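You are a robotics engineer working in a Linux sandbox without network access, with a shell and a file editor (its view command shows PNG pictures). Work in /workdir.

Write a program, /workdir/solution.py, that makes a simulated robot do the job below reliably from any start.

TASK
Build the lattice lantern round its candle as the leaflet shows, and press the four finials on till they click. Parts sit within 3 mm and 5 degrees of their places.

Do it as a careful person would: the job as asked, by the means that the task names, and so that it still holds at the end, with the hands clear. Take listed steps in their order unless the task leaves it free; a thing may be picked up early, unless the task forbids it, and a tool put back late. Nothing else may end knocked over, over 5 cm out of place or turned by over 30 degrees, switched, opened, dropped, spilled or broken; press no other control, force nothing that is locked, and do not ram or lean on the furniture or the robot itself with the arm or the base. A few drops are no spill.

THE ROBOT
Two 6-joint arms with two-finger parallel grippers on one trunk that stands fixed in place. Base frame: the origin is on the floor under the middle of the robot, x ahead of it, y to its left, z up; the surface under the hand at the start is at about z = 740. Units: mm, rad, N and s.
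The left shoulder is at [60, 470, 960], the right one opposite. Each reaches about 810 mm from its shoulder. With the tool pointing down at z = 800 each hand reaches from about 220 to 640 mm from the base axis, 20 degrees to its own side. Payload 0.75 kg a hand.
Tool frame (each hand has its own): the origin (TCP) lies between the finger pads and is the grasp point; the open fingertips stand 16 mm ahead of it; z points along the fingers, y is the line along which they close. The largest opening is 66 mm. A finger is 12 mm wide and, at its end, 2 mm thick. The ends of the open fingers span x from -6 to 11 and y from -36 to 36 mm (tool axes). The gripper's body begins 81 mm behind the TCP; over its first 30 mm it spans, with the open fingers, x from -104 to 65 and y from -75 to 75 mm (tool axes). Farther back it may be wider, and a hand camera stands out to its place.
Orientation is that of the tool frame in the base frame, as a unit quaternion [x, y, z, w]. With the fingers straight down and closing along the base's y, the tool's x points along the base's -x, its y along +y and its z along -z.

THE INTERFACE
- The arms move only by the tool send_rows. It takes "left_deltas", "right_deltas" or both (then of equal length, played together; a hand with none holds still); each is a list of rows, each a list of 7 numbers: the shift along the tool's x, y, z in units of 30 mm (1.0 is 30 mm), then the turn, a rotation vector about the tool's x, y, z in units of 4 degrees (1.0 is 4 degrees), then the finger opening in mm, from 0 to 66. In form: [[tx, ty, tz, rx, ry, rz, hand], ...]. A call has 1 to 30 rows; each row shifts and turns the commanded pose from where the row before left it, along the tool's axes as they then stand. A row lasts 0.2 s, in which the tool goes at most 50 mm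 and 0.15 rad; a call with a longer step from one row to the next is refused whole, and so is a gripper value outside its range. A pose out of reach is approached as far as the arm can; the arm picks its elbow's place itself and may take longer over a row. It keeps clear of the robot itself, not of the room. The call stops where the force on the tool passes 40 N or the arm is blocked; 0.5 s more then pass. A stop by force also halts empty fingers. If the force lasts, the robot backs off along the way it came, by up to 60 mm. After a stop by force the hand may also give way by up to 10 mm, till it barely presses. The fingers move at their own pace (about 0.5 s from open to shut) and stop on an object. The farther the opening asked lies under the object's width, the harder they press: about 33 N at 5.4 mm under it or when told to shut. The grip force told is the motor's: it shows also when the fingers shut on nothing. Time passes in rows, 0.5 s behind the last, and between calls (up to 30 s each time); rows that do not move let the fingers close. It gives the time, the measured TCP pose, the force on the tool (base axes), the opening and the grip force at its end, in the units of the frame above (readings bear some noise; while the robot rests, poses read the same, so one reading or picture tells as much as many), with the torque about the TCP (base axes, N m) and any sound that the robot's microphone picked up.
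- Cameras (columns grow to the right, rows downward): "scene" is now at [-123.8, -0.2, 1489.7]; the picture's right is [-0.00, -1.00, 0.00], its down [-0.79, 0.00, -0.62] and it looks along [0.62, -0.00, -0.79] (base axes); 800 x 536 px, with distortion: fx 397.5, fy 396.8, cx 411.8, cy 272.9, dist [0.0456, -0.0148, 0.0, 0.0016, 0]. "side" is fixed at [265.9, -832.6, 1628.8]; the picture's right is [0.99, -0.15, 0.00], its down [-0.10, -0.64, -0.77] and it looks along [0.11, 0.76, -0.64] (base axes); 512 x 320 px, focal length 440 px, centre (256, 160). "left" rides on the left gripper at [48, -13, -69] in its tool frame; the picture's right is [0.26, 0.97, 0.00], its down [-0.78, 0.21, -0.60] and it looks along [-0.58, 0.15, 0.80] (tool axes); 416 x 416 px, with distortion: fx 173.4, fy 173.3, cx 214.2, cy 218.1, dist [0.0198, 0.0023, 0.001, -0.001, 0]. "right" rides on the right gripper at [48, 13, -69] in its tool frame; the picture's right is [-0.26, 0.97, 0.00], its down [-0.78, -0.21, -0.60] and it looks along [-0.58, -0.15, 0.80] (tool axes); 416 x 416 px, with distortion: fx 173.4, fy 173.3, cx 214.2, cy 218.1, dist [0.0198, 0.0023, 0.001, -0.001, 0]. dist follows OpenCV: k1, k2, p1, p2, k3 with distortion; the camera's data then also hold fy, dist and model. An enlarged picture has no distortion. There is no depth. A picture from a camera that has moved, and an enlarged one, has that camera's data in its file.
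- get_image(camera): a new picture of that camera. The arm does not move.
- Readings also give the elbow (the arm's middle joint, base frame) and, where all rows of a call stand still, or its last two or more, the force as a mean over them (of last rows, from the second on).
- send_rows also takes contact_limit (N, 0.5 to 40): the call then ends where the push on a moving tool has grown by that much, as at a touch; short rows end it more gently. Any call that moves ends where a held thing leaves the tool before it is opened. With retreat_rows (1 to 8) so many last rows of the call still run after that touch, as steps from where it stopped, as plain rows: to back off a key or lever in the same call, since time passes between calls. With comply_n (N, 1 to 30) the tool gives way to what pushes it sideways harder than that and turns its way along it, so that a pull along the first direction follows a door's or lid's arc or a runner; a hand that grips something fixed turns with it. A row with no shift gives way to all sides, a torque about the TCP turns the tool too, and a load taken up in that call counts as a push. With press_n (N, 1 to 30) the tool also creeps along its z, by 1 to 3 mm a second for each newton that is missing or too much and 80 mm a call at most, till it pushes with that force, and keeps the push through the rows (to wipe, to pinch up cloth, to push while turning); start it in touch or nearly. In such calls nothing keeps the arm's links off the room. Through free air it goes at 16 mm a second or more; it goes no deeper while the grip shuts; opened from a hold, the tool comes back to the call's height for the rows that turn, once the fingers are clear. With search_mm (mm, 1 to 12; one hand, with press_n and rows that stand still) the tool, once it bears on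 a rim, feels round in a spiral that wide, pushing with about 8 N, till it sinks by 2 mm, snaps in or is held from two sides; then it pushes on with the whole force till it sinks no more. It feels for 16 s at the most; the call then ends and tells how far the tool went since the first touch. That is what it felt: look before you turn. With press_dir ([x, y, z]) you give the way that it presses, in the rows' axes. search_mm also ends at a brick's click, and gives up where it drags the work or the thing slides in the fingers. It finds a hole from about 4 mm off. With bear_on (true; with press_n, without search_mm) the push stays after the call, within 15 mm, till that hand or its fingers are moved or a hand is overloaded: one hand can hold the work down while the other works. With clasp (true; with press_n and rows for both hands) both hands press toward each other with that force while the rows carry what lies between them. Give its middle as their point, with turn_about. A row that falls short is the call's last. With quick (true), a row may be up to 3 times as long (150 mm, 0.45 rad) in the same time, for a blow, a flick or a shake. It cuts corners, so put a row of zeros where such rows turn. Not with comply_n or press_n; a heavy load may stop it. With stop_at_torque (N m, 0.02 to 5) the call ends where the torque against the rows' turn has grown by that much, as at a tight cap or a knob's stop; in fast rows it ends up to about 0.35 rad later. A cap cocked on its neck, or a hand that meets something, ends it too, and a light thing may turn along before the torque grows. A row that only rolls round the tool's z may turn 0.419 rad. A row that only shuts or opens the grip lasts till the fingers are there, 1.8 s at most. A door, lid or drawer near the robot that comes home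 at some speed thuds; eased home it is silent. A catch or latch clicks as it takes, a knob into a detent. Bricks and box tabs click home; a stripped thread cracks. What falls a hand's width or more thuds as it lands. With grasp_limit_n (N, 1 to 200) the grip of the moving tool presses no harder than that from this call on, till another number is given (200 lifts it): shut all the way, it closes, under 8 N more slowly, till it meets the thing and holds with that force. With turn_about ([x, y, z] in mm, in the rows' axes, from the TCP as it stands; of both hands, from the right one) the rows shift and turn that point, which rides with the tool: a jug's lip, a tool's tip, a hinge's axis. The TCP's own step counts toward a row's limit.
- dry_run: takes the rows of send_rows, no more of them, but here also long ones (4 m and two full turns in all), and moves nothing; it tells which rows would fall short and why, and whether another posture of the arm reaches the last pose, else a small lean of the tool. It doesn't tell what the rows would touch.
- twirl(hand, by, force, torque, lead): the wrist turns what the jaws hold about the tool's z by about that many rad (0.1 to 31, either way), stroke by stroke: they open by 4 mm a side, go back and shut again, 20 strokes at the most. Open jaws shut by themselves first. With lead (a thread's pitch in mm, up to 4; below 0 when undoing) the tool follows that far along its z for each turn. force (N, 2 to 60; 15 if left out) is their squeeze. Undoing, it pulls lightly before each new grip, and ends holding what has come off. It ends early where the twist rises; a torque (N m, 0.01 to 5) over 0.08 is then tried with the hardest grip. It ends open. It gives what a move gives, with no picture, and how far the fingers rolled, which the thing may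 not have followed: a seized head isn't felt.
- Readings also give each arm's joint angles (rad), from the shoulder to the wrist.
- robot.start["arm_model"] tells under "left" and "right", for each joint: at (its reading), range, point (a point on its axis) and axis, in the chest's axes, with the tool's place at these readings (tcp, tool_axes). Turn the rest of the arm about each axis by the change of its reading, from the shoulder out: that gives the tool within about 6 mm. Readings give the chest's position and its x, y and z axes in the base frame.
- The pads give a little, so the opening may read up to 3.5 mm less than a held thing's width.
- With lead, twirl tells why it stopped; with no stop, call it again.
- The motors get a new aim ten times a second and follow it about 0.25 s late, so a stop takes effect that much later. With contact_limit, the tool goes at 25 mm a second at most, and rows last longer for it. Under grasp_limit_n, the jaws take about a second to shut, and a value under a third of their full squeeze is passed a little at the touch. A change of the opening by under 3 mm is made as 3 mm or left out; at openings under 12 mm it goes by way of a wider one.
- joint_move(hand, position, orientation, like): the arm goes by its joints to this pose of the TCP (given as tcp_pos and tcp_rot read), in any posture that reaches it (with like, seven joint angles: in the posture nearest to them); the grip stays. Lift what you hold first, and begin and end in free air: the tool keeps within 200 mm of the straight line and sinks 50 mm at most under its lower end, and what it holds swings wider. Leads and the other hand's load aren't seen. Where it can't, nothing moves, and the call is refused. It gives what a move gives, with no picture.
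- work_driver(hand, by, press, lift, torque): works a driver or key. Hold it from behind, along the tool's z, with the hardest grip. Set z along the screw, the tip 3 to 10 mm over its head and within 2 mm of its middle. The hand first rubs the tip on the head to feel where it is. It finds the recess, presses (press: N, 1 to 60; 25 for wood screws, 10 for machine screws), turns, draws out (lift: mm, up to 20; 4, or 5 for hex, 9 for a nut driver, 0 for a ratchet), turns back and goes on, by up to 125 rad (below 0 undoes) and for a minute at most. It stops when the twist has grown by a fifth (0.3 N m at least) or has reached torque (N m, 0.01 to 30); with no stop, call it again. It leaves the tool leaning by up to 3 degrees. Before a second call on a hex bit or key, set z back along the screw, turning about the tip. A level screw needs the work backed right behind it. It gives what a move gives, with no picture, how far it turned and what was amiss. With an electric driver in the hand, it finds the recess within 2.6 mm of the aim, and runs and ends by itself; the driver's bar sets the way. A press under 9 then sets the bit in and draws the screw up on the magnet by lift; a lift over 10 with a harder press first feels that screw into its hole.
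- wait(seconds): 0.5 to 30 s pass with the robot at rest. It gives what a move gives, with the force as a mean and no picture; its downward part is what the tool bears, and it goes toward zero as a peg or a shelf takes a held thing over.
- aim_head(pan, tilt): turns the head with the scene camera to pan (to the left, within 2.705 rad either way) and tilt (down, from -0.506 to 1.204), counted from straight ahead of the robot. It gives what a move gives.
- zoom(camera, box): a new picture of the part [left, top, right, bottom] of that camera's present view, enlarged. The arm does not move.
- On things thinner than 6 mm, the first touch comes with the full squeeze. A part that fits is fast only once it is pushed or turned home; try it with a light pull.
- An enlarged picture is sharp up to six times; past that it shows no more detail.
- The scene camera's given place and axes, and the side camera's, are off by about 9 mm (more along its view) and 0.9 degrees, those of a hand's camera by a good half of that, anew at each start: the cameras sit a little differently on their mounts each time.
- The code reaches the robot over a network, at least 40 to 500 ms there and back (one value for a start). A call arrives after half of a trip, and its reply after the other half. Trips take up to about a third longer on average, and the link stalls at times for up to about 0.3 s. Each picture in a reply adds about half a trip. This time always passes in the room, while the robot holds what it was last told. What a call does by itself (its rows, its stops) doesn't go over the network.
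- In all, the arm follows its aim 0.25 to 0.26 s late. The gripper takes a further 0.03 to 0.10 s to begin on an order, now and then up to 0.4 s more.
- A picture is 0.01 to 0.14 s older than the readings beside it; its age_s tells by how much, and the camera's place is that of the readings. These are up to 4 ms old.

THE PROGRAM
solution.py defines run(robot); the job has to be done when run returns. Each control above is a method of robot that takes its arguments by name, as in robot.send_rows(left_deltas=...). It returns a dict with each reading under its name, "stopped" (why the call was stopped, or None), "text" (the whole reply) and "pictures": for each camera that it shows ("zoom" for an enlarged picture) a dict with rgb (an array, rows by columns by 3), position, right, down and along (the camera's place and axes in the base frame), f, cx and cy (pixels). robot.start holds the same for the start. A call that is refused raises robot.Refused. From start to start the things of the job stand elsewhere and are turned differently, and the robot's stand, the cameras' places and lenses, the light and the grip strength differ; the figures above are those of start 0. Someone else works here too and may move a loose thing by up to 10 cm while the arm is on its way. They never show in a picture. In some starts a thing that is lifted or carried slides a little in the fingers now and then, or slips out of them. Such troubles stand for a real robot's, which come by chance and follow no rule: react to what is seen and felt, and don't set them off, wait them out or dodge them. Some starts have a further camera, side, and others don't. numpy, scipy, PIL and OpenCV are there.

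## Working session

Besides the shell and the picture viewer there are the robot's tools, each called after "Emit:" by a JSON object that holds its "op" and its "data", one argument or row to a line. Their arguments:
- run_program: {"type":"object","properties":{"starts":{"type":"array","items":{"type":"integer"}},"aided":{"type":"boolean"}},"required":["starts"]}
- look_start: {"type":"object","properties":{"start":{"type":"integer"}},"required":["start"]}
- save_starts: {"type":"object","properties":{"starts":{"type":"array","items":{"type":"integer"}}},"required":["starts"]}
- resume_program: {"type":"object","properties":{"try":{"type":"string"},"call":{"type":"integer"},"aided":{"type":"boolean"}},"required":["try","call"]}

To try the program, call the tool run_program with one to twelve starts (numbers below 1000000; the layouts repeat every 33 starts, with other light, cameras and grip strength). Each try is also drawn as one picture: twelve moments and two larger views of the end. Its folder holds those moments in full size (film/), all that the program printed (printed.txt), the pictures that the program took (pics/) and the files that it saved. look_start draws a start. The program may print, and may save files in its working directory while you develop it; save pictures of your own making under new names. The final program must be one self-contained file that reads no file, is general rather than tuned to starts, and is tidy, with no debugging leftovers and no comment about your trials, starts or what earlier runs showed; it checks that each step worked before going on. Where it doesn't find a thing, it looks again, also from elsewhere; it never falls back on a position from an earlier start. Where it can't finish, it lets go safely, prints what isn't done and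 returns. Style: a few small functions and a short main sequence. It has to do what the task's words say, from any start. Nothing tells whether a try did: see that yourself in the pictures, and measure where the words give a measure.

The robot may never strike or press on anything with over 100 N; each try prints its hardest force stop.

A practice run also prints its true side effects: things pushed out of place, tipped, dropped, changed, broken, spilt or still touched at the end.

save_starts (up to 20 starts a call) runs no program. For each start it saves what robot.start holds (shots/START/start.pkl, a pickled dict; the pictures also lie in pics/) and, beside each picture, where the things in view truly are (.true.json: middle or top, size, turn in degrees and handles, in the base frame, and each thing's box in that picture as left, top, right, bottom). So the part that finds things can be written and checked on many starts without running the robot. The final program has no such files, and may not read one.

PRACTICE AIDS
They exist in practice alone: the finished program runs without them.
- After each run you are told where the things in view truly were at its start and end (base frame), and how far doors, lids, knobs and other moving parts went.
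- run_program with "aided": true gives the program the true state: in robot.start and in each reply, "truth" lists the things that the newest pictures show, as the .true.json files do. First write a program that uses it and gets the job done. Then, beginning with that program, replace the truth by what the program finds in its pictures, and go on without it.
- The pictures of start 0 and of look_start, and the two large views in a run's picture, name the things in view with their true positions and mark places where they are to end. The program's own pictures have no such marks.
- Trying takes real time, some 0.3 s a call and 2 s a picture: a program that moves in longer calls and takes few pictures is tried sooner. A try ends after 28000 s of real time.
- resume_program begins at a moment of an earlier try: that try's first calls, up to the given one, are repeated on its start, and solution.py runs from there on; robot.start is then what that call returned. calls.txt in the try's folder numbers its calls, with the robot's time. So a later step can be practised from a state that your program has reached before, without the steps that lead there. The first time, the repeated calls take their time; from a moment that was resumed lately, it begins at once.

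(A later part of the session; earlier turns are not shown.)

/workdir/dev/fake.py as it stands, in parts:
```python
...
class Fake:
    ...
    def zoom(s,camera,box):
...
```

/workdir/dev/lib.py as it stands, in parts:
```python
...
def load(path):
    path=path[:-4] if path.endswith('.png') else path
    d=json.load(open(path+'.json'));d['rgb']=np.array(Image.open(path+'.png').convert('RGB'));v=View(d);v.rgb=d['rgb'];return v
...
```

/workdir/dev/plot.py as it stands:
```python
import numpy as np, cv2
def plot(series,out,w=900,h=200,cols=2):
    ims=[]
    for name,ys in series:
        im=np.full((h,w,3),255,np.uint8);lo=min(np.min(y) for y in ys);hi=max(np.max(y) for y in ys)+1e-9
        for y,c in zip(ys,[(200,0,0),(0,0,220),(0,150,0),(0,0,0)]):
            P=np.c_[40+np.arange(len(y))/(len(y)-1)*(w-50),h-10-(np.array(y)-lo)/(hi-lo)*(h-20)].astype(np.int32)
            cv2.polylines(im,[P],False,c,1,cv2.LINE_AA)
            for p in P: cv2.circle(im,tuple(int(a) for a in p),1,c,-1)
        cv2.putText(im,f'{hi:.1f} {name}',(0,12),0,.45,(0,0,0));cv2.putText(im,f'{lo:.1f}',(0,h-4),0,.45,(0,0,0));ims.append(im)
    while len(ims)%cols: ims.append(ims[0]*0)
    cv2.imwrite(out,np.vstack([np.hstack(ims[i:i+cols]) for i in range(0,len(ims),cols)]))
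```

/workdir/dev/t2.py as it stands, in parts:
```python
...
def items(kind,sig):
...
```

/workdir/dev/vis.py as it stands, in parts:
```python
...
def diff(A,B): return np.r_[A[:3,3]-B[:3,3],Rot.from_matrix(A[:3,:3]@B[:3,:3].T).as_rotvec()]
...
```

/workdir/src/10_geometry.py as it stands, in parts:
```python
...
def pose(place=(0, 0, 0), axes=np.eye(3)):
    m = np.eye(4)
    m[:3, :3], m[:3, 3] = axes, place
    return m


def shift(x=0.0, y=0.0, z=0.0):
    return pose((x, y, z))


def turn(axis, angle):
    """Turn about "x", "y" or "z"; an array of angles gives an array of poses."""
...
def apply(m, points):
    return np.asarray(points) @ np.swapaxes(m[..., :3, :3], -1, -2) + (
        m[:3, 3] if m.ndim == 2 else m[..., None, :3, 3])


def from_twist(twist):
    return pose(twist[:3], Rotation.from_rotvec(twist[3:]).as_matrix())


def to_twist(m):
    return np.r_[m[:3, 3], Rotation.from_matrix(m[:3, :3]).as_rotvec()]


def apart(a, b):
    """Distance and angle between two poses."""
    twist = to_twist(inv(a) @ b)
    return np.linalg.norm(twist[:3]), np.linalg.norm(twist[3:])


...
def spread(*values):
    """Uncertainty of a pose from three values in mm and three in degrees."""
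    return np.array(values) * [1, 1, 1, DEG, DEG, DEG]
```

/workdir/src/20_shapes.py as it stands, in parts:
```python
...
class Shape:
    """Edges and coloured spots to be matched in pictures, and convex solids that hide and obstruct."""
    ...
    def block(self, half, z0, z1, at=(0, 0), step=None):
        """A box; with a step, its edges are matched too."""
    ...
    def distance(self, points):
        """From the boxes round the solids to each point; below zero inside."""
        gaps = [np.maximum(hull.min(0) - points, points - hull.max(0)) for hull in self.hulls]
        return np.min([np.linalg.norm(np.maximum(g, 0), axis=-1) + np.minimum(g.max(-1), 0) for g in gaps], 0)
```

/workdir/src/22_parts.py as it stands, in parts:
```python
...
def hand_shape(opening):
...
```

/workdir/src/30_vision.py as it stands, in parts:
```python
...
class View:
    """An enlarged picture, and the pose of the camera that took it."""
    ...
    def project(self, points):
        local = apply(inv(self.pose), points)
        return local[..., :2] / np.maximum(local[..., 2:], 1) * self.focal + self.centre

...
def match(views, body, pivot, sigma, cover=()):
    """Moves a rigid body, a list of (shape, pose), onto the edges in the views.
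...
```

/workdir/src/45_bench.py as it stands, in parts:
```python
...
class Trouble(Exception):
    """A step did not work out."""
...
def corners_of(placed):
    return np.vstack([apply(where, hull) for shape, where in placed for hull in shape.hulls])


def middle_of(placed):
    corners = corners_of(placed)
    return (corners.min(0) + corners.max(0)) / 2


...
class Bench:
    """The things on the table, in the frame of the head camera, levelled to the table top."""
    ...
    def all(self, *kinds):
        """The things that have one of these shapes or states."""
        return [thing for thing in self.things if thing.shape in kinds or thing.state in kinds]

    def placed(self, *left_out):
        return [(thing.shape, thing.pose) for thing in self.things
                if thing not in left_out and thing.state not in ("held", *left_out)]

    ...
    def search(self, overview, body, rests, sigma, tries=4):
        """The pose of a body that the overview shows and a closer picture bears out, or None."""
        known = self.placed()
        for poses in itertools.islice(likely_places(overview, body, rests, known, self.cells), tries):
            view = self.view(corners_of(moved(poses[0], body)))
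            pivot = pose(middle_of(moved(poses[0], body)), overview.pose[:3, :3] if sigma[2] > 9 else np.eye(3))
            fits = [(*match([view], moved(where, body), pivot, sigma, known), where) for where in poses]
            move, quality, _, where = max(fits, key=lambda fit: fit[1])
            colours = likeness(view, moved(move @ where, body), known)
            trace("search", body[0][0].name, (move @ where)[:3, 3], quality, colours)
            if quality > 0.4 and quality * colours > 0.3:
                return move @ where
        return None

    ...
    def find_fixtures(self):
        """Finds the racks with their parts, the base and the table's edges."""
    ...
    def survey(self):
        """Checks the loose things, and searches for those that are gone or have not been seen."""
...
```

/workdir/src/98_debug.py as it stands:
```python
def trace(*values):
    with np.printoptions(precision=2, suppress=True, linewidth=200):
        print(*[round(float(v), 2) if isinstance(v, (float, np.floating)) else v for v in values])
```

```bash
cd /workdir/src
sed -i 's/if quality > 0.4 and quality \* colours > 0.3:/if quality > 0.42 and colours > 0.58:/' 45_bench.py
cat > 50_arm.py <<'E'


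# ---------------------------------------------------------------- an arm

UPPER_ARM, FOREARM, HAND = np.array([59.55, 0, 300]), 300.0, 199.8
LOWEST = np.array([-2.0, -1.7, 0.62, -2.6, 0.3, -2.95])  # the joint ranges in which the arm moves well
HIGHEST = np.array([2.0, 1.17, 2.9, 2.6, 2.1, 2.95])
LEVERS = np.array([550, 550, 400, 250, 300, 100])  # about how far a joint moves a held part, per rad


def hand_spheres(opening, sign):
    """Spheres (x, y, z, radius) that cover the hand, in its own frame."""
    spheres = []
    for z, side in itertools.product((15, 12, 8, 3, -4, -12, -21, -31, -41, -50), (-1, 1)):
        radius = min(1 + 0.165 * (16 - z), 8.5)
        half = min(5 + 0.33 * (16 - z), 22) - radius
        spheres += [(1 + x, side * (opening / 2 + 0.085 * (16 - z) + radius), z, radius) for x in (-half, 0, half)]
    spheres += [(x, y, -68, 14) for x in (-9, 9) for y in range(-56, 57, 14)]
    spheres += [(x, y, z, 20) for x in (-8, 8) for y in (-18, 18) for z in (-92, -115)]
    spheres += [(x, y, -104, 21) for x in (-45, -68, -86) for y in (-7, 7)]
    spheres += [(49, 13 * sign, -68, 14), (30, 13 * sign, -68, 8)]
    return np.array(spheres + [(0, 0, z, 34) for z in (-145, -170, -200)])


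class Arm:
    """Kinematics with what has been learnt of this arm's errors, and moves that allow for its friction."""

    def __init__(self, robot, side):
        self.robot, self.side, self.sign = robot, side, -1 if side == "left" else 1
        self.shoulder = np.array([60.0, -470.0 * self.sign, 960.0])
        self.errors = np.zeros(15)  # of the joints' zeros, the shoulder's place and the camera's mount
        self.read(robot.start)
        self.lens = View(robot.start["pictures"][side])
        self.mount = inv(self.nominal(self.q)) @ self.lens.pose
        self.opening = self.width
        self.aim = self.q.copy()  # a joint rests anywhere within its play of its aim
        self.play = np.array([4, 10, 12, 5, 5, 5]) * 1e-3
        self.doubt = np.tile(np.diag([8e-3, 2e-3]) ** 2, (6, 1, 1))

    def links(self, q):
        q = np.moveaxis(q * [self.sign, 1, 1, self.sign, 1, self.sign], -1, 0)
        elbow = pose(self.shoulder) @ turn("z", q[0]) @ turn("y", q[1]) @ pose(UPPER_ARM) @ turn("y", q[2])
        wrist = elbow @ shift(z=FOREARM) @ turn("z", q[3]) @ turn("y", q[4]) @ turn("z", q[5])
        return elbow, wrist @ shift(z=HAND)

    def nominal(self, q):
        return self.links(q)[1]

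    def tool(self, q=None, errors=None):
        errors = self.errors if errors is None else errors
        return pose(errors[6:9]) @ self.nominal((self.q if q is None else q) + errors[:6])

    def camera(self, q=None, errors=None):
        return self.tool(q, errors) @ self.mount @ from_twist((self.errors if errors is None else errors)[9:])

    def joints_for(self, tool):
        """The joint readings that give a tool pose, or an array of them; a stretched elbow if out of reach."""
        wrist = tool[..., :3, 3] - HAND * tool[..., :3, 2] - self.shoulder - self.errors[6:9]
        x, y, z = np.moveaxis(wrist, -1, 0)
        length, crook = np.linalg.norm(UPPER_ARM), np.arctan2(UPPER_ARM[0], UPPER_ARM[2])
        bend = np.arccos(np.clip((x * x + y * y + z * z - length ** 2 - FOREARM ** 2) / (2 * length * FOREARM), -1, 1))
        waist = np.arctan2(y, x)
        lift = np.arctan2(np.hypot(x, y), z) - np.arctan2(FOREARM * np.sin(bend), length + FOREARM * np.cos(bend))
        m = turn("y", -lift - bend) @ turn("z", -waist) @ tool
        q = np.stack([waist, lift - crook, bend + crook, np.arctan2(m[..., 1, 2], m[..., 0, 2]),
                      np.arccos(np.clip(m[..., 2, 2], -1, 1)), np.arctan2(m[..., 2, 1], -m[..., 2, 0])], -1)
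        return q * [self.sign, 1, 1, self.sign, 1, self.sign] - self.errors[:6]

    def read(self, reply):
        """Takes in a reply; the coarse joint readings are refined by the tool's."""
        q = np.delete(np.array(reply[self.side + "_joint angles"], float), 2)
        told = pose(reply[self.side + "_tcp_pos"], Rotation.from_quat(reply[self.side + "_tcp_rot"]).as_matrix())
        back, noise = inv(self.nominal(q)), np.array([0.17] * 3 + [2e-3] * 3)
        rates = np.array([to_twist(back @ m) for m in self.nominal(q + 1e-5 * np.eye(6))]).T / 1e-5 / noise[:, None]
        self.q = q + np.linalg.solve(rates.T @ rates + np.eye(6) / 6e-4 ** 2,
                                     rates.T @ (to_twist(back @ told) / noise))
        self.width, self.reply = reply[self.side + "_grip_width"], reply

    def send(self, aims, **options):
        """One row for each aim. Tells whether all of them ran."""
        poses = self.nominal(np.vstack([self.aim, *aims]))
        units = np.array([30.0] * 3 + [4 * DEG] * 3)
        rows = [[*map(float, to_twist(step) / units), float(self.opening)] for step in inv(poses[:-1]) @ poses[1:]]
        for first in range(0, len(rows), 30):
            self.read(self.robot.send_rows(**{self.side + "_deltas": rows[first:first + 30]}, **options))
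            if self.reply["stopped"]:
                trace("STOPPED", self.reply["stopped"])
                self.lose_aim()
                return False
        self.aim = np.array(aims[-1])
        return True

    def lose_aim(self):
        self.aim = self.q.copy()
        self.doubt = np.tile(np.diag([8e-3, 2e-3]) ** 2, (6, 1, 1))

    def follow(self, path, speed=30.0, free=True):
        """Runs from where the arm is through these joint poses, at about so many mm a row.

        Each joint is led by its play. In free air, what the joints did improves the estimate of it."""
        start, path = self.q, np.vstack([self.q, path])
        steps = np.array([apart(a, b) for a, b in zip(self.nominal(path[:-1]), self.nominal(path[1:]))])
        length = np.r_[0, np.cumsum(np.maximum(steps[:, 0] / speed, steps[:, 1] / min(0.11, speed / 200)) + 1e-9)]
        count = int(length[-1] * 1.15) + 1 + 2 * (length[-1] > 2)
        pace = np.minimum(np.minimum(np.arange(count), np.arange(count)[::-1]) + 1, 3)
        wanted = np.array([np.interp(np.cumsum(pace) / pace.sum() * length[-1], length, q) for q in path.T]).T
        moving = (np.ptp(path, axis=0) * LEVERS > 0.15)
        way = np.sign(np.diff(np.vstack([start, wanted]), axis=0)) * moving
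        aims = wanted + way * self.play
        if not self.send([*aims, aims[-1], aims[-1], wanted[-1]]):
            return False
        if free:
            self.learn_play(aims[-1], way[-1], self.q - start, np.ptp(path, axis=0))
        return True

    def learn_play(self, aim, way, went, travel):
        for j in np.flatnonzero(way):
            self.doubt[j] += np.diag([0.03 * travel[j] + 3e-4, min(0.01 * travel[j], 1e-3) + 2e-4]) ** 2
            surprise = self.q[j] - (aim[j] - way[j] * self.play[j])
            if abs(went[j]) < 4e-4 and travel[j] < 0.01:
                surprise -= way[j] * 5e-4
            effect = np.array([1, -way[j]])
            gain = self.doubt[j] @ effect / (effect @ self.doubt[j] @ effect + 4e-4 ** 2)
            self.doubt[j] -= np.outer(gain, effect @ self.doubt[j])
            self.aim[j] += gain[0] * surprise
            self.play[j] = np.clip(self.play[j] + gain[1] * surprise, 1e-3, 0.025)

    def line(self, tool, speed=15.0, free=True):
        """Moves the tool straight to a pose."""
        start = self.tool()
        twist = to_twist(inv(start) @ tool)
        count = int(np.linalg.norm(twist[:3]) / 5 + np.linalg.norm(twist[3:]) / 0.05) + 1
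        path = self.joints_for(np.array([start @ from_twist(twist * (k + 1) / count) for k in range(count)]))
        if path[:, 2].min() < 0.35 or abs(np.diff(np.vstack([self.q, path]), axis=0)).max() > 0.5:
            raise Trouble("a pose is out of reach")
        return self.follow(path, speed, free)

    def settle(self, tool, tip=(0, 0, 0), within=0.3):
        """Corrects the pose until a point that rides with the tool is where it should be."""
        for _ in range(5):
            miss = np.linalg.norm(apply(self.tool(), tip) - apply(tool, tip))
            trace("   settle", miss, (self.q - self.joints_for(tool)) * 1e3, self.play * 1e3)
            if miss < within and apart(self.tool(), tool)[1] < 0.02 * within:
                return
            self.line(tool, 5.0)

    def grip(self, opening, **options):
        self.opening = float(np.clip(opening, 0, 66))
        self.send([self.aim] * 3, **options)

    def view(self, points=None):
        """The hand camera's picture of these points, or of all that it sees."""
        self.lens.pose, size = self.camera(), np.array(self.lens.image.shape[1::-1])
        pixels = np.clip([[0, 0], size] if points is None else self.lens.project(points), 8, size - 8)
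        half = np.clip(np.ptp(pixels, axis=0).max() / 2 + 8, size[0] / 12, size[0] / 2)
        middle = np.clip((pixels.min(0) + pixels.max(0)) / 2, half, size - half)
        box = [int(v) for v in (*(middle - half), *(middle + half))]
        view = View(self.robot.zoom(camera=self.side, box=box)["pictures"]["zoom"])
        view.pose = self.lens.pose
        return view

    def fingers(self):
        return hand_shape(self.width), self.tool()

    def spheres(self, q, opening):
        """Centres and radii of spheres that cover hand and forearm, for an array of joint poses."""
        elbow, tool = (pose(self.errors[6:9]) @ link for link in self.links(q + self.errors[:6]))
        hand = hand_spheres(opening, self.sign)
        forearm = apply(elbow, [(0, 0, z) for z in range(60, 280, 40)])
        return np.concatenate([apply(tool, hand[:, :3]), forearm], -2), np.r_[hand[:, 3], [38] * 6]
E
cat > 60_room.py <<'E'


# ---------------------------------------------------------------- moving about without touching

def obstacles(bench, *left_out):
    """The things, with the table, the robot's deck, the leaflet behind and what stands on the next table."""
    back = max(corners_of(bench.placed())[:, 0].max() + 18, corners_of([(PANE_RACK, bench.all(PANE_RACK)[0].pose)])[:, 0].max() + 55)
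    room = (Shape().block(2000, TABLE - 100, TABLE).block((200, 700), TABLE, 845)
            .block((600, 300), TABLE, TABLE + 45, (600, bench.high[1] + 335)))
    leaflet = Shape().block((100, 900), 0, 300, (100, 0))
    return [*bench.placed(*left_out), (room, np.eye(4)), (leaflet, shift(back, 0, TABLE) @ turn("y", 15 * DEG))]


def clearance(centres, radii, placed):
    """For each set of spheres, its distance from the nearest thing, up to 30 mm."""
    gaps = np.full(centres.shape[:-1], 30.0)
    for shape, where in placed:
        corners = corners_of([(shape, where)])
        near = ((centres > corners.min(0) - 68) & (centres < corners.max(0) + 68)).all(-1)
        gaps[near] = np.minimum(gaps[near], shape.distance(apply(inv(where), centres[near]))
                                - np.broadcast_to(radii, gaps.shape)[near])
    return gaps.min(-1)


def slack(q):
    """How far joint poses are inside the ranges."""
    return np.minimum(q - LOWEST, HIGHEST - q).min(-1)


def route(arm, goal, placed, load=None):
    """Joint poses from the arm's to the goal that keep it and its load, (shape, pose in the hand), clear."""
    def gaps_along(path):
        centres, radii = arm.spheres(path, max(arm.width, 1))
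        gaps = clearance(centres, radii, placed)
        if load:
            points = np.vstack([load[0].points[::3], *load[0].hulls])
            gaps = np.minimum(gaps, clearance(apply(arm.tool(path) @ load[1], points), 0, placed))
        return gaps

    ends = np.array([arm.q, goal])
    allowed = np.minimum(gaps_along(ends), 20) - 1
    options = [np.array([[0, -a, c, 0, -c / 2, 0], [0, -b, c, 0, -c / 2, 0]]) for a, b, c in itertools.product(
        (0, 0.1, 0.2, 0.35, 0.5), (0, 0.1, 0.2, 0.35, 0.5), (0, 0.25, 0.5))]
    best = (-np.inf, None)
    for raised in sorted(options, key=lambda option: abs(option).sum()):
        vias = np.vstack([arm.q, np.maximum(ends + raised, np.minimum(LOWEST, ends)), goal])
        path = np.vstack([np.linspace(a, b, int((abs(b - a) * LEVERS).max() / 10) + 2)[1:]
                          for a, b in zip(vias, vias[1:])])
        from_ends = (abs(path[:, None] - ends) * LEVERS).max(2)
        spare = (gaps_along(path) - np.minimum((allowed + 0.2 * from_ends).min(1), 19)).min()
        if spare > best[0]:
            best = (spare, path)
        if spare >= 0:
            break
    if best[0] < -6:
        raise Trouble("there is no clear way")
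    return best[1]


def travel(arm, tool, placed, load=None):
    if not arm.follow(route(arm, arm.joints_for(tool), placed, load), 25 if load else 35):
        raise Trouble("the arm was stopped on its way")


def parked(arm):
    return shift(240, -540 * arm.sign, 1080) @ turn("y", np.pi)


def clear_the_view(arm):
    """Folds the arm aside before anything is known about the table: up first, then round."""
    goal = arm.joints_for(parked(arm))
    above = np.r_[arm.q[0], goal[1:]]
    arm.follow(np.vstack([np.linspace(arm.q, above, 20), np.linspace(above, goal, 20)]))


# ---------------------------------------------------------------- learning an arm's errors

PRIOR = np.r_[[0.035] * 6, 10, 10, 10, 3, 3, 3, [0.5 * DEG] * 3]


def camera_rates(arm, q):
    back = inv(arm.camera(q))
    return np.array([to_twist(back @ arm.camera(q, arm.errors + step)) for step in np.diag(PRIOR) * 1e-3]).T * 1e3


def lookouts(arm, bench, targets, distance, count=500):
    """Joint poses in which the hand camera sees one of the targets, well clear of everything."""
    rng = np.random.default_rng(1)
    tools = (turn("z", rng.uniform(-np.pi, np.pi, count)) @ turn("y", np.pi - rng.uniform(0, 1.0, count))
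             @ turn("z", rng.uniform(-np.pi, np.pi, count)))
    tools[:, :3, 3] = np.array(targets)[rng.integers(len(targets), size=count)] - apply(tools, [(-25, 0, distance)])[:, 0]
    q = arm.joints_for(tools)
    q = q[(slack(q) > 0.05) & (abs(q[:, 3]) < 1.5)]
    return q[clearance(*arm.spheres(q, 66), obstacles(bench)) > 29]


def calibrate(arm, bench):
    """Looks at the racks and the base from several sides, and fits the arm's errors to what it saw."""
    marks = bench.placed("loose")
    targets = [middle_of([mark]) for mark in marks if mark[0] in (BASE, POST_RACK, PANE_RACK)]
    options = list(lookouts(arm, bench, targets, 210, 1200))[:120]
    rates = [camera_rates(arm, q) for q in options]
    floor, known, looks = np.diag(spread(0.4, 0.4, 0.4, 0.12, 0.12, 0.12) ** 2), np.eye(15), []
    for _ in range(12):
        gains = [np.linalg.slogdet(known + r.T @ inv(floor) @ r)[1] - abs(q - arm.q).sum() / 2
                 for q, r in zip(options, rates)]
        goal, _ = options.pop(np.argmax(gains)), rates.pop(np.argmax(gains))
        travel(arm, arm.tool(goal), obstacles(bench))
        view, rate = arm.view(), camera_rates(arm, arm.q)
        sigma = np.sqrt(np.diag(rate @ inv(known) @ rate.T + 4 * floor))
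        move, quality, information = match([view], marks, view.pose, sigma, [arm.fingers(), *bench.placed("fixed", "racked", "built")])
        trace("calib", arm.q, quality, to_twist(inv(view.pose) @ move @ view.pose) / spread(1, 1, 1, 1, 1, 1), sigma / spread(1, 1, 1, 1, 1, 1))
        if quality < 0.5:
            continue
        looks.append((arm.q, inv(move) @ view.pose, inv(inv(information + np.diag(sigma ** -2)) + floor)))
        for _ in range(3):
            known, pull = np.eye(15), -arm.errors / PRIOR
            for q, seen, weight in looks:
                rate = camera_rates(arm, q)
                known += rate.T @ weight @ rate
                pull += rate.T @ weight @ to_twist(inv(arm.camera(q)) @ seen)
            arm.errors = arm.errors + PRIOR * np.linalg.solve(known, pull)
        if len(looks) == 7:
            trace("errors", arm.errors / PRIOR, np.sqrt(np.diag(inv(known))))
            for q, seen, weight in looks:
                trace("   residual", to_twist(inv(arm.camera(q)) @ seen) / spread(1, 1, 1, 1, 1, 1))
            return
    raise Trouble(f"the {arm.side} hand's camera could not be matched to the table")
E
cat > ../dev/build.sh <<'E'
#!/bin/bash
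# build.sh [extra files]: solution.py from the sources
cd /workdir; cat src/[0-9]*.py "$@" > solution.py; python -m py_compile solution.py; wc -l solution.py
E
chmod +x ../dev/build.sh; cat > ../dev/x1.py <<'E'


def run(robot):
    arms = [Arm(robot, side) for side in ("left", "right")]
    for arm in arms:
        clear_the_view(arm)
    bench = Bench(robot)
    bench.find_fixtures()
    bench.survey()
    trace(bench.low, bench.high)
    for arm in arms:
        calibrate(arm, bench)
        for k in range(2):
            goal = shift(400, -150*arm.sign, 1000-30*k) @ turn("z", arm.sign*0.8) @ turn("y", np.pi - 0.3*k)
            travel(arm, goal, obstacles(bench))
            arm.settle(goal)
            q = arm.q; arm.read(robot.wait(seconds=5)); trace("creep", (arm.q-q)*1e3)
            for d in ((2,0,0),(0,1,0),(-1,-1,0),(0,0,-10),(0,0,-4),(0,0,-4)):
                goal = shift(*d) @ goal
                trace("step", d); arm.line(goal, 5); arm.settle(goal)
        travel(arm, parked(arm), obstacles(bench))
E
../dev/build.sh dev/x1.py
```

```text
913 solution.py
```

Emit:
{"op": "run_program", "data": {
  "starts": [45]
}}

```text
start 45: the program ran to its end; ended at 475 s after 226 calls; force stops 0; side effects: none; picture: runs/011_start45/film.png
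truly, at the start (base frame, mm): lantern base middle [457.0, 47.0, 754.0], turned 87.0 degrees; brass candle socket middle [289.0, 249.0, 751.0], turned 168.0 degrees; battery candle middle [471.0, -267.0, 774.0], turned -54.0 degrees; grooved post middle [391.0, 195.0, 830.0], turned -90.0 degrees; grooved post middle [447.0, 195.0, 830.0], turned -90.0 degrees; grooved post middle [503.0, 195.0, 830.0], turned -90.0 degrees; grooved post middle [559.0, 195.0, 830.0], turned -90.0 degrees; lattice pane middle [394.0, -130.0, 810.0], turned -90.0 degrees; lattice pane middle [448.0, -130.0, 810.0], turned -90.0 degrees; lattice pane middle [502.0, -130.0, 810.0], turned -90.0 degrees; lattice pane middle [556.0, -130.0, 810.0], turned -90.0 degrees; crown frame middle [531.0, 306.0, 755.0], turned -176.0 degrees; lattice grille middle [346.0, 385.0, 758.0], turned 44.0 degrees; finial middle [580.0, 27.0, 749.0], turned 108.0 degrees; finial middle [279.0, -100.0, 749.0], turned 139.0 degrees; finial middle [619.0, -269.0, 749.0], turned -42.0 degrees
truly, at the end (base frame, mm): lantern base middle [457.0, 47.0, 754.0], turned 87.0 degrees; brass candle socket middle [289.0, 249.0, 751.0], turned 168.0 degrees; battery candle middle [471.0, -267.0, 774.0], turned -54.0 degrees; grooved post middle [391.0, 195.0, 830.0], turned -90.0 degrees; grooved post middle [447.0, 195.0, 830.0], turned -90.0 degrees; grooved post middle [503.0, 195.0, 830.0], turned -90.0 degrees; grooved post middle [559.0, 195.0, 830.0], turned -90.0 degrees; lattice pane middle [394.0, -130.0, 810.0], turned -90.0 degrees; lattice pane middle [448.0, -130.0, 810.0], turned -90.0 degrees; lattice pane middle [502.0, -130.0, 810.0], turned -90.0 degrees; lattice pane middle [556.0, -130.0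, 810.0], turned -90.0 degrees; crown frame middle [531.0, 306.0, 755.0], turned -176.0 degrees; lattice grille middle [346.0, 385.0, 758.0], turned 44.0 degrees; finial middle [580.0, 27.0, 749.0], turned 108.0 degrees; finial middle [279.0, -100.0, 749.0], turned 139.0 degrees; finial middle [619.0, -269.0, 749.0], turned -42.0 degrees
ttle 1.64 [ 2.64 -0.87 -0.44 -0.83  6.44  2.98] [ 4.64 11.75  8.63  2.01  1.    5.77]
   settle 1.36 [ 1.34  2.24  0.53 -0.54 -3.92 -4.84] [ 5.06 11.27  8.47  2.35  1.    4.37]
step (0, 1, 0)
   settle 1.04 [ 1.87 -0.33 -0.3   0.06  2.58 -1.98] [ 4.38 10.78  8.3   2.37  1.78  5.36]
   settle 1.3 [-0.15 -0.3  -0.68 -1.73 -4.62  1.21] [ 4.34 10.94  8.3   2.37  1.    5.14]
   settle 1.6 [ 0.09 -0.34  4.47 -1.85 -1.57  1.07] [ 4.34 11.09  6.88  3.04  1.48  5.14]
   settle 1.74 [-0.45  0.49  1.42  2.99  5.22  1.07] [ 4.34 11.01  7.24  2.42  1.    5.14]
   settle 0.56 [-0.37 -0.11  1.46 -0.06 -4.58  1.11] [ 4.59 10.97  7.63  2.4   1.    5.14]
step (-1, -1, 0)
   settle 0.54 [-0.18  1.28 -3.95  1.86  4.82  0.14] [ 4.96 11.25  8.93  2.9   1.21  5.12]
   settle 0.32 [-0.16  0.9  -2.31  1.68  2.69  0.12] [ 4.96 11.51  9.41  3.31  2.06  5.12]
   settle 1.04 [ 0.14 -1.05  2.79 -4.02 -8.25  0.17] [ 4.96 11.32  8.9   2.59  1.    5.12]
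   settle 1.27 [-0.1  -0.63  1.34  1.82  4.27 -1.85] [ 4.96 11.55  9.38  1.95  1.    5.12]
   settle 0.57 [-0.1  -1.04  0.84  1.73 -2.93  0.14] [ 4.96 11.79  9.57  2.61  1.    5.09]
step (0, 0, -10)
   settle 0.57 [-0.18  1.46 -1.12 -0.49  2.76  0.77] [ 4.96 11.46  9.76  3.04  1.49  5.09]
   settle 0.64 [-0.12 -0.64  0.86 -0.39 -4.22  0.74] [ 4.96 11.23  9.6   3.04  1.    5.09]
   settle 0.31 [-0.11 -0.73  0.48 -0.39  0.56  0.79] [ 4.96 11.59  9.99  3.04  1.    5.09]
   settle 0.72 [-0.18  0.86 -3.39 -0.41  2.81  0.78] [ 4.96 11.4   9.18  3.04  1.88  5.09]
   settle 0.69 [-0.33  0.38  1.2  -0.42 -0.25  0.79] [ 4.96 11.53  8.81  3.04  1.83  5.09]
step (0, 0, -4)
   settle 0.89 [-0.51  0.25  1.23 -0.75  0.98  1.04] [ 5.29 11.32  7.58  2.9   2.    4.91]
   settle 2.43 [-0.04 -0.37 -4.63 -0.34 -1.46 -2.86] [ 5.3  11.32  6.07  3.03  1.76  4.91]
   settle 2.05 [-0.3   3.14  1.3  -2.52 -0.88  2.07] [ 5.3  10.66  5.72  3.03  2.1   4.56]
   settle 1.27 [-0.07 -3.01  0.8  -0.48 -0.82 -4.87] [5.4  9.71 5.96 3.14 2.41 2.56]
   settle 0.59 [-0.38 -0.49  1.14  1.44  1.25 -3.03] [5.4  9.85 6.31 3.14 2.16 3.4 ]
step (0, 0, -4)
   settle 0.96 [ 0.02  0.28  1.51 -0.78  1.02 -0.83] [ 5.58 10.01  5.95  3.51  3.29  4.26]
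   settle 0.9 [-0.28 -0.38  1.13 -0.71 -6.05 -0.68] [5.58 9.87 6.46 3.89 2.3  4.26]
   settle 1.22 [ 3.3  -0.37  1.22 -2.57 -2.92  4.26] [ 4.99 10.12  6.83  4.45  3.33  4.26]
   settle 1.76 [-2.11  1.99 -1.85 -2.71  5.96  4.24] [4.13 9.7  6.48 5.06 2.04 5.92]
   settle 0.76 [-0.8   0.66  1.58  4.19 -4.08 -0.73] [4.37 9.9  5.94 4.32 1.   5.76]
```

```bash
cd /workdir; grep -v -e settle -e step -e search runs/011_start45/printed.txt | cut -c1-170; grep -A9 -m1 -B6 creep runs/011_start45/printed.txt; head -c 1500 runs/011_start45/calls.txt | tail -c 700
```

```text
[ 220. -351.] [672.09 414.  ]
calib [ 0.59  0.46  1.25  0.05  1.48 -0.49] 0.62 [25.47 10.93 -0.68  3.15  1.41  3.59] [18.74 16.06 18.3   3.46  2.33  2.77]
calib [ 1.34  0.9   0.81 -0.78  1.14 -2.13] 0.74 [-7.25  7.59 -0.41  0.27  1.5   0.14] [5.98 8.68 3.06 0.83 1.03 0.98]
calib [ 0.17  0.12  2.04  0.72  0.85 -2.5 ] 0.63 [ 0.56 -3.67 -1.87 -0.01 -0.38 -0.35] [3.1  2.78 2.85 0.39 0.41 0.44]
calib [-0.01  0.1   2.42  1.41  0.89  0.23] 0.71 [-0.79  0.14  0.61  0.12  0.32  0.02] [1.46 1.16 1.05 0.34 0.34 0.28]
calib [-0.03  0.71  1.38  0.9   1.53  1.37] 0.66 [-0.61 -1.49 -1.11 -0.06  0.13 -0.02] [1.16 1.11 1.01 0.28 0.27 0.27]
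calib [ 1.18  0.72  1.17 -0.62  1.57  2.08] 0.73 [-0.27 -0.49  0.88 -0.07 -0.13 -0.27] [0.98 1.08 1.15 0.26 0.27 0.27]
calib [ 1.4   0.7   1.29 -0.79  1.32  2.08] 0.69 [ 0.41 -0.26  0.16 -0.06  0.1  -0.18] [0.94 0.92 0.9  0.26 0.26 0.26]
errors [-0.56 -0.25  0.14  1.77 -0.83  0.2  -2.74 -1.26 -0.13  0.71 -0.58  0.9  -0.84 -0.16 -0.31] [0.03 0.06 0.06 0.03 0.04 0.24 0.07 0.05 0.09 0.16 0.12 0.16 0.12 0.58 
   residual [ 0.3  -0.16  0.38 -0.   -0.02 -0.1 ]
   residual [-1.12  0.02 -0.81 -0.05  0.15  0.13]
   residual [ 0.24 -0.65  0.34 -0.09  0.04 -0.14]
   residual [ 0.01 -0.39  0.05 -0.05 -0.03 -0.04]
   residual [ 0.04  0.29  0.52  0.02 -0.05 -0.02]
   residual [ 0.31  0.68 -0.37  0.07  0.1   0.13]
   residual [-0.27  0.25 -0.11  0.05 -0.08  0.13]
creep [-0.35 -0.9   0.91  1.7  -0.23  0.13]
creep [-0.5  -0.31 -0.33  1.76 -0.18 -0.89]
calib [ 0.32  0.55  1.26  0.49  1.49 -0.36] 0.51 [-1.84  9.83 35.32 -0.71 -0.9  -3.23] [19.43 15.82 17.81  3.39  2.28  2.89]
calib [ 1.37  0.64  1.51 -0.88  1.37  2.47] 0.3 [ 8.02 -4.7   3.38 -0.34 -0.24  0.48] [7.21 4.86 6.78 1.28 1.23 1.52]
calib [ 1.2   0.89  0.82 -0.64  1.72  2.63] 0.66 [19.8  10.74 -2.52 -0.94  0.49  1.97] [7.6  5.72 5.06 1.33 1.14 1.27]
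calib [ 1.31  0.21  2.15 -1.14  0.98  0.14] 0.6 [-5.66 -3.44 -3.76 -0.8  -0.7  -0.34] [4.49 5.06 1.61 0.64 0.36 0.31]
calib [ 1.13  0.05  2.19 -0.88  0.67  2.35] 0.56 [ 3.59 -0.27 -0.98  0.57  0.32  0.1 ] [1.69 1.18 1.11 0.34 0.29 0.27]
calib [ 0.53 -0.    2.07  0.4   0.57  2.75] 0.67 [ 0.45  0.53 -1.95  0.1  -0.41 -0.04] [1.06 1.2  1.04 0.32 0.27 0.27]
calib [ 0.46 -0.04  2.18  0.7   0.54  1.7 ] 0.63 [ 1.02 -0.39 -1.45  0.04 -0.34 -0.28] [0.98 0.92 0.9  0.26 0.27 0.26]
calib [ 0.28 -0.03  2.4   1.2   0.53 -1.5 ] 0.56 [ 2.   -0.41  0.07  0.57 -0.17  0.14] [0.98 0.98 0.9  0.28 0.28 0.27]
errors [-0.47  0.06 -0.14  2.01  0.68  0.33 -1.82 -1.97  0.27  0.24  0.12 -2.46 -0.63 -0.28 -0.15] [0.04 0.06 0.06 0.03 0.04 0.24 0.07 0.06 0.09 0.18 0.13 0.17 0.13 0.58 
   residual [ 8.24  3.31 -4.57  0.62 -1.38 -0.57]
   residual [-0.75 -0.85  0.33  0.2   0.11  0.16]
   residual [-0.22  0.21 -0.01 -0.03  0.06  0.11]
   residual [ 1.21  1.05 -1.25 -0.01 -0.46 -0.12]
   residual [ 0.28 -0.54  0.9  -0.    0.09 -0.01]
   residual [-0.48 -0.02  1.19 -0.04  0.09  0.2 ]
   residual [-1.02  0.24 -0.34 -0.31  0.09 -0.09]
creep [ 0.78 -0.07  0.08 -0.53 -0.   -0.08]
creep [-0.22 -0.69  1.9  -0.08 -1.78 -0.01]
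   residual [-0.27  0.25 -0.11  0.05 -0.08  0.13]
   settle 2.37 [-0.97  1.18 -3.33 12.76 -1.48 -9.45] [ 4.55 13.78 10.28  3.68  1.92  4.76]
   settle 1.96 [-1.65  1.26  2.47 -2.74  0.14 -1.61] [ 5.36 13.96  9.09  2.34  1.9   5.55]
   settle 1.24 [-0.91  1.06 -3.46  3.77 -1.58  0.48] [ 5.6  14.19  7.96  1.    1.9   5.43]
   settle 1.22 [-1.01 -3.63  5.58 -1.22 -1.63  0.48] [ 5.91 13.6   6.3   1.    2.23  5.43]
   settle 2.68 [-0.67  4.5   0.93  0.82  5.57  0.44] [ 6.12 11.43  6.55  1.    1.31  5.43]
creep [-0.35 -0.9   0.91  1.7  -0.23  0.13]
step (2, 0, 0)
   settle 1.66 [ 0.79 -1.14  0.11  1.19  6.89  0.22] [ 6.58 13.24  5.69  1.25  1.    5.51]
   settle 1.47 [-2.41 -1.06  0.09  0.79 -5.1   0.2 ] [ 6.02 13.57  5.69  1.49  1.    5.51]
   settle 0.43 [ 0.33  0.37 -0.46  1.04  1.67  0.2 ] [ 5.91 13.5   5.69  1.77  1.    5.51]
   settle 1.44 [ 0.09 -3.55  1.04 -1.02 -0.24  1.16] [ 6.08 12.25  5.31  1.59  1.    5.51]
   settle 1.21 [0.22 1.97 0.67 0.83 1.15 1.11] [ 6.08 11.73  5.64  1.28  1.    5.51]
step (0, 1, 0)
   settle 1.53 [-0.21  4.15 -4.56  0.88 -1.43 -0.2 ] [ 6.04 13.39  7.02  1.96  1.    5.47]
   settle 1.95 [ 0.02 -2.43 -2.33 -2.85  1.66 -0.2 ] [ 6.04 12.96  7.49  1.42  1.    5.47]
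end_rows
47 113.2 s send_rows
48 115.0 s send_rows
49 116.7 s send_rows
50 118.4 s send_rows
51 120.0 s send_rows
52 121.8 s send_rows
53 123.4 s send_rows
54 125.1 s send_rows
55 126.8 s send_rows
56 128.5 s send_rows
57 130.3 s send_rows
58 132.7 s send_rows
59 134.4 s send_rows
60 136.1 s send_rows
61 137.8 s send_rows
62 139.5 s send_rows
63 141.2 s send_rows
64 143.2 s send_rows
65 144.9 s send_rows
66 146.6 s send_rows
67 148.3 s send_rows
68 150.0 s send_rows
69 151.8 s send_rows
70 153.7 s send_rows
71 155.5 s send_rows
72 157.2 s send_rows
73 158.8 s send_rows
74 160.5 s send_rows
75 162.2 s send_rows
76 165.0 s send_rows
77 166.8 s send_rows
78 168.5 s send_rows
79 170.3 s send_row
```

```bash
cd /workdir; cat > dev/x2.py <<'E'


def run(robot):
    import pickle
    arm = Arm(robot, "left"); other = Arm(robot, "right")
    clear_the_view(arm); clear_the_view(other)
    goal = arm.joints_for(shift(400, 150, 1000) @ turn("z", -0.8) @ turn("y", np.pi - 0.3))
    arm.follow(np.linspace(arm.q, goal, 30))
    log = []
    for j in range(6):
        a0 = arm.aim.copy(); amp = 22 if j in (1, 2) else 12
        for v in [*range(0, amp, 2), *range(amp, -amp, -2), *range(-amp, amp, 2), *range(amp, -1, -2)]:
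            arm.send([a0 + np.eye(6)[j] * v * 1e-3] * 2)
            log.append((j, arm.aim.copy(), arm.q.copy(), np.delete(arm.reply["left_joint angles"], 2)))
    pickle.dump(log, open("log.pkl", "wb"))
E
dev/build.sh dev/x2.py
```

```text
907 solution.py
```

Emit:
{"op": "run_program", "data": {
  "starts": [45]
}}

```text
start 45: the program ran to its end; ended at 390 s after 286 calls; force stops 0; side effects: none; picture: runs/012_start45/film.png
truly, at the start (base frame, mm): lantern base middle [457.0, 47.0, 754.0], turned 87.0 degrees; brass candle socket middle [289.0, 249.0, 751.0], turned 168.0 degrees; battery candle middle [471.0, -267.0, 774.0], turned -54.0 degrees; grooved post middle [391.0, 195.0, 830.0], turned -90.0 degrees; grooved post middle [447.0, 195.0, 830.0], turned -90.0 degrees; grooved post middle [503.0, 195.0, 830.0], turned -90.0 degrees; grooved post middle [559.0, 195.0, 830.0], turned -90.0 degrees; lattice pane middle [394.0, -130.0, 810.0], turned -90.0 degrees; lattice pane middle [448.0, -130.0, 810.0], turned -90.0 degrees; lattice pane middle [502.0, -130.0, 810.0], turned -90.0 degrees; lattice pane middle [556.0, -130.0, 810.0], turned -90.0 degrees; crown frame middle [531.0, 306.0, 755.0], turned -176.0 degrees; lattice grille middle [346.0, 385.0, 758.0], turned 44.0 degrees; finial middle [580.0, 27.0, 749.0], turned 108.0 degrees; finial middle [279.0, -100.0, 749.0], turned 139.0 degrees; finial middle [619.0, -269.0, 749.0], turned -42.0 degrees
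truly, at the end (base frame, mm): lantern base middle [457.0, 47.0, 754.0], turned 87.0 degrees; brass candle socket middle [289.0, 249.0, 751.0], turned 168.0 degrees; battery candle middle [471.0, -267.0, 774.0], turned -54.0 degrees; grooved post middle [391.0, 195.0, 830.0], turned -90.0 degrees; grooved post middle [447.0, 195.0, 830.0], turned -90.0 degrees; grooved post middle [503.0, 195.0, 830.0], turned -90.0 degrees; grooved post middle [559.0, 195.0, 830.0], turned -90.0 degrees; lattice pane middle [394.0, -130.0, 810.0], turned -90.0 degrees; lattice pane middle [448.0, -130.0, 810.0], turned -90.0 degrees; lattice pane middle [502.0, -130.0, 810.0], turned -90.0 degrees; lattice pane middle [556.0, -130.0, 810.0], turned -90.0 degrees; crown frame middle [531.0, 306.0, 755.0], turned -176.0 degrees; lattice grille middle [346.0, 385.0, 758.0], turned 44.0 degrees; finial middle [580.0, 27.0, 749.0], turned 108.0 degrees; finial middle [279.0, -100.0, 749.0], turned 139.0 degrees; finial middle [619.0, -269.0, 749.0], turned -42.0 degrees
```

```bash
cd /workdir/dev; python - <<'E'
import pickle,numpy as np,glob
from plot import plot
log=pickle.load(open(sorted(glob.glob('../runs/*/log.pkl'))[-1],'rb'))
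A=np.array([l[1] for l in log]);Q=np.array([l[2] for l in log]);R=np.array([l[3] for l in log])
plot([(f'j{j}',[(A[:,j]-A[0,j])*1e3,(Q[:,j]-A[0,j])*1e3]) for j in range(6)],'../pics/a.png',w=1600,h=230,cols=1)
E
```

```text
(no output)
```

View /workdir/pics/a.png

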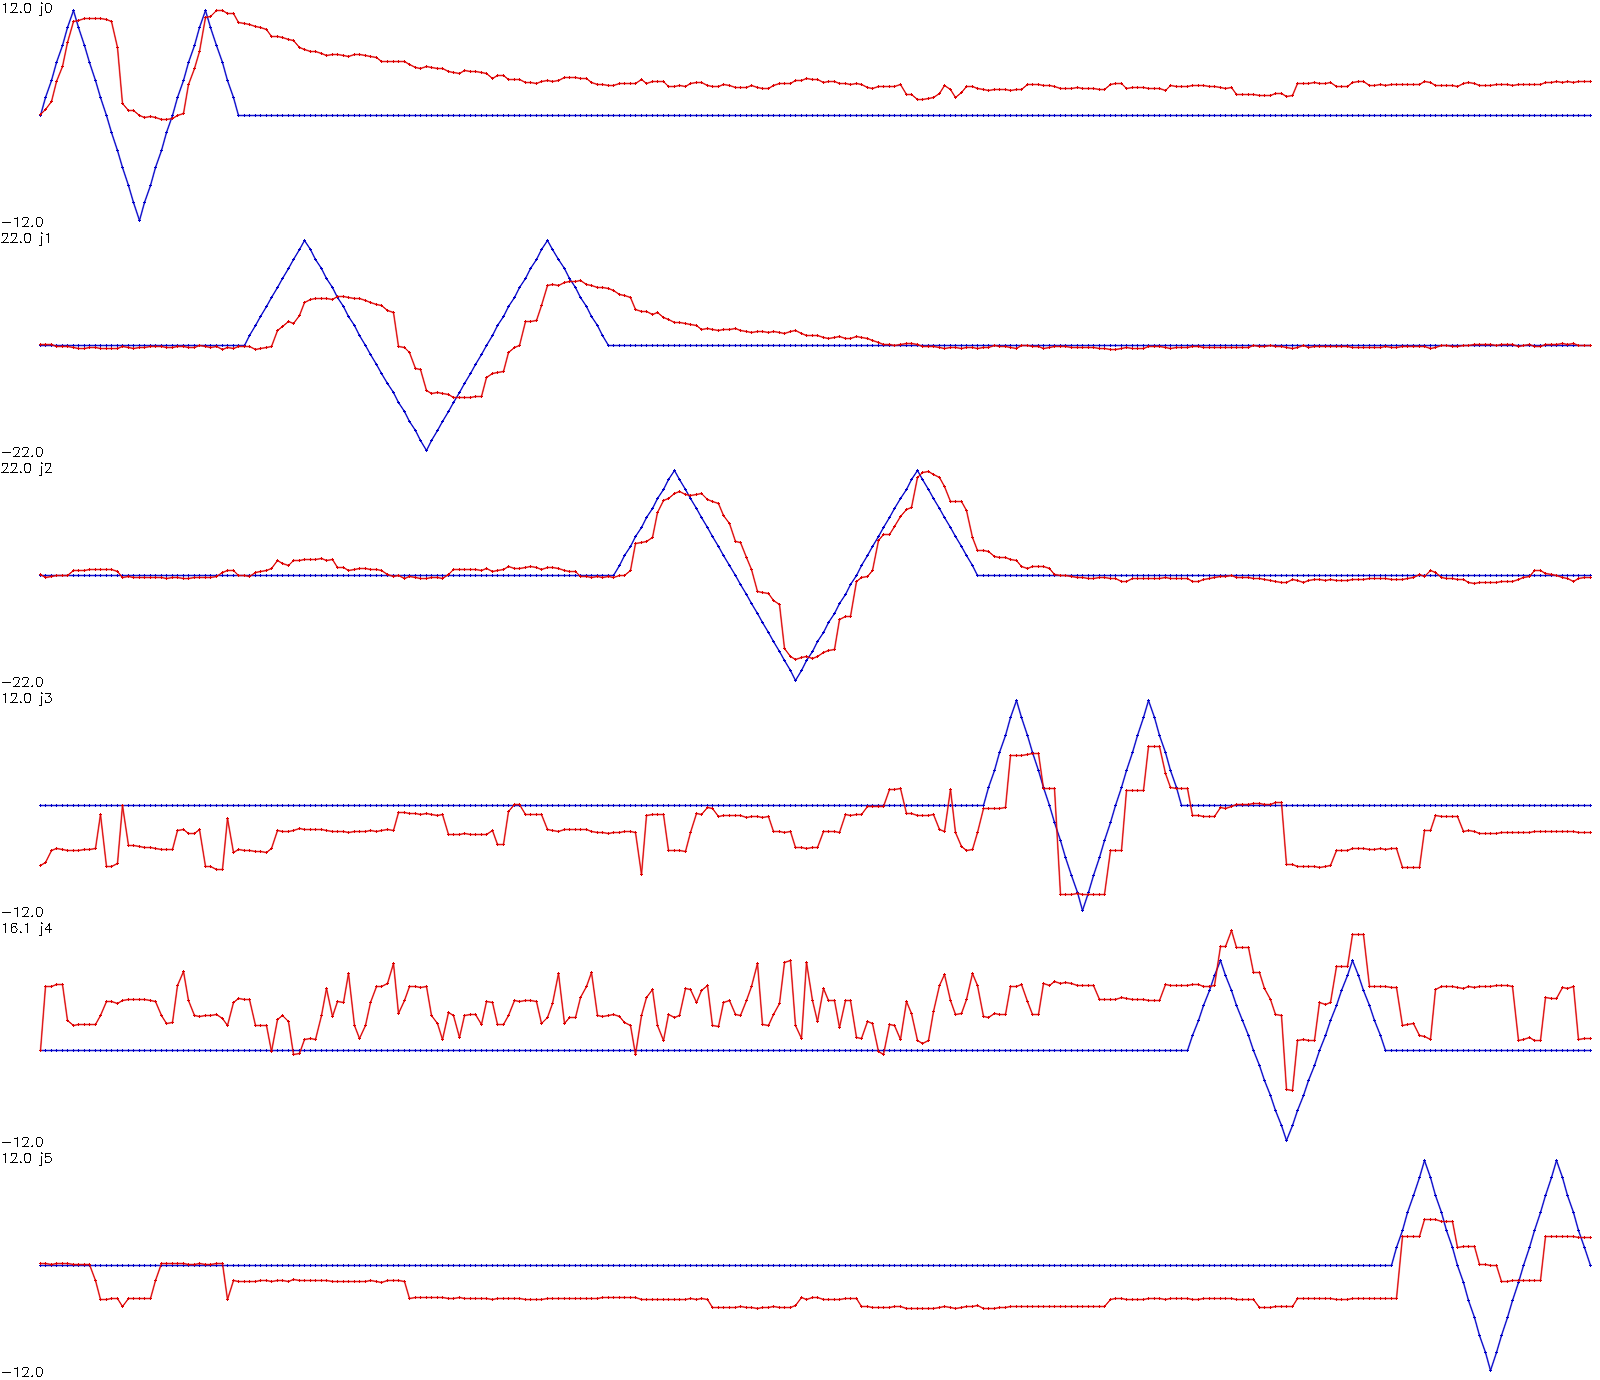

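```bash
cd /workdir; cat > dev/x3.py <<'E'


def run(robot):
    import pickle
    arm = Arm(robot, "left"); other = Arm(robot, "right")
    clear_the_view(arm); clear_the_view(other)
    goal = arm.joints_for(shift(440, 60, 900) @ turn("z", -0.8) @ turn("y", np.pi - 0.1))
    up = arm.joints_for(shift(400, 100, 1020) @ turn("z", -0.8) @ turn("y", np.pi - 0.1))
    arm.follow(np.vstack([np.linspace(arm.q, up, 30), np.linspace(up, goal, 30)]))
    log = []
    a0 = arm.aim.copy()
    for k in range(48):
        if k < 8: arm.send([arm.aim] * 2)
        elif k < 28: arm.send([a0 + np.array([0, 0.5, 1.5, 0, 0, 0]) * (k - 8) * 1e-3] * 2)
        elif k < 34: arm.read(robot.wait(seconds=1))
        else: arm.send([arm.aim + np.array([1, 0, 0, 0, 0, 0]) * 1e-3] * 6)
        p = robot.zoom(camera="left", box=[110, 20, 330, 240])["pictures"]["zoom"]
        log.append((arm.aim.copy(), arm.q.copy(), {k: v for k, v in arm.reply.items() if k != "pictures"}, p))
    pickle.dump((log, arm.mount), open("log.pkl", "wb"))
E
dev/build.sh dev/x3.py
```

```text
911 solution.py
```

Emit:
{"op": "run_program", "data": {
  "starts": [45]
}}

```text
start 45: the program ran to its end; ended at 128 s after 101 calls; force stops 0; side effects: none; picture: runs/013_start45/film.png
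truly, at the start (base frame, mm): lantern base middle [457.0, 47.0, 754.0], turned 87.0 degrees; brass candle socket middle [289.0, 249.0, 751.0], turned 168.0 degrees; battery candle middle [471.0, -267.0, 774.0], turned -54.0 degrees; grooved post middle [391.0, 195.0, 830.0], turned -90.0 degrees; grooved post middle [447.0, 195.0, 830.0], turned -90.0 degrees; grooved post middle [503.0, 195.0, 830.0], turned -90.0 degrees; grooved post middle [559.0, 195.0, 830.0], turned -90.0 degrees; lattice pane middle [394.0, -130.0, 810.0], turned -90.0 degrees; lattice pane middle [448.0, -130.0, 810.0], turned -90.0 degrees; lattice pane middle [502.0, -130.0, 810.0], turned -90.0 degrees; lattice pane middle [556.0, -130.0, 810.0], turned -90.0 degrees; crown frame middle [531.0, 306.0, 755.0], turned -176.0 degrees; lattice grille middle [346.0, 385.0, 758.0], turned 44.0 degrees; finial middle [580.0, 27.0, 749.0], turned 108.0 degrees; finial middle [279.0, -100.0, 749.0], turned 139.0 degrees; finial middle [619.0, -269.0, 749.0], turned -42.0 degrees
truly, at the end (base frame, mm): lantern base middle [457.0, 47.0, 754.0], turned 87.0 degrees; brass candle socket middle [289.0, 249.0, 751.0], turned 168.0 degrees; battery candle middle [471.0, -267.0, 774.0], turned -54.0 degrees; grooved post middle [391.0, 195.0, 830.0], turned -90.0 degrees; grooved post middle [447.0, 195.0, 830.0], turned -90.0 degrees; grooved post middle [503.0, 195.0, 830.0], turned -90.0 degrees; grooved post middle [559.0, 195.0, 830.0], turned -90.0 degrees; lattice pane middle [394.0, -130.0, 810.0], turned -90.0 degrees; lattice pane middle [448.0, -130.0, 810.0], turned -90.0 degrees; lattice pane middle [502.0, -130.0, 810.0], turned -90.0 degrees; lattice pane middle [556.0, -130.0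, 810.0], turned -90.0 degrees; crown frame middle [531.0, 306.0, 755.0], turned -176.0 degrees; lattice grille middle [346.0, 385.0, 758.0], turned 44.0 degrees; finial middle [580.0, 27.0, 749.0], turned 108.0 degrees; finial middle [279.0, -100.0, 749.0], turned 139.0 degrees; finial middle [619.0, -269.0, 749.0], turned -42.0 degrees
```

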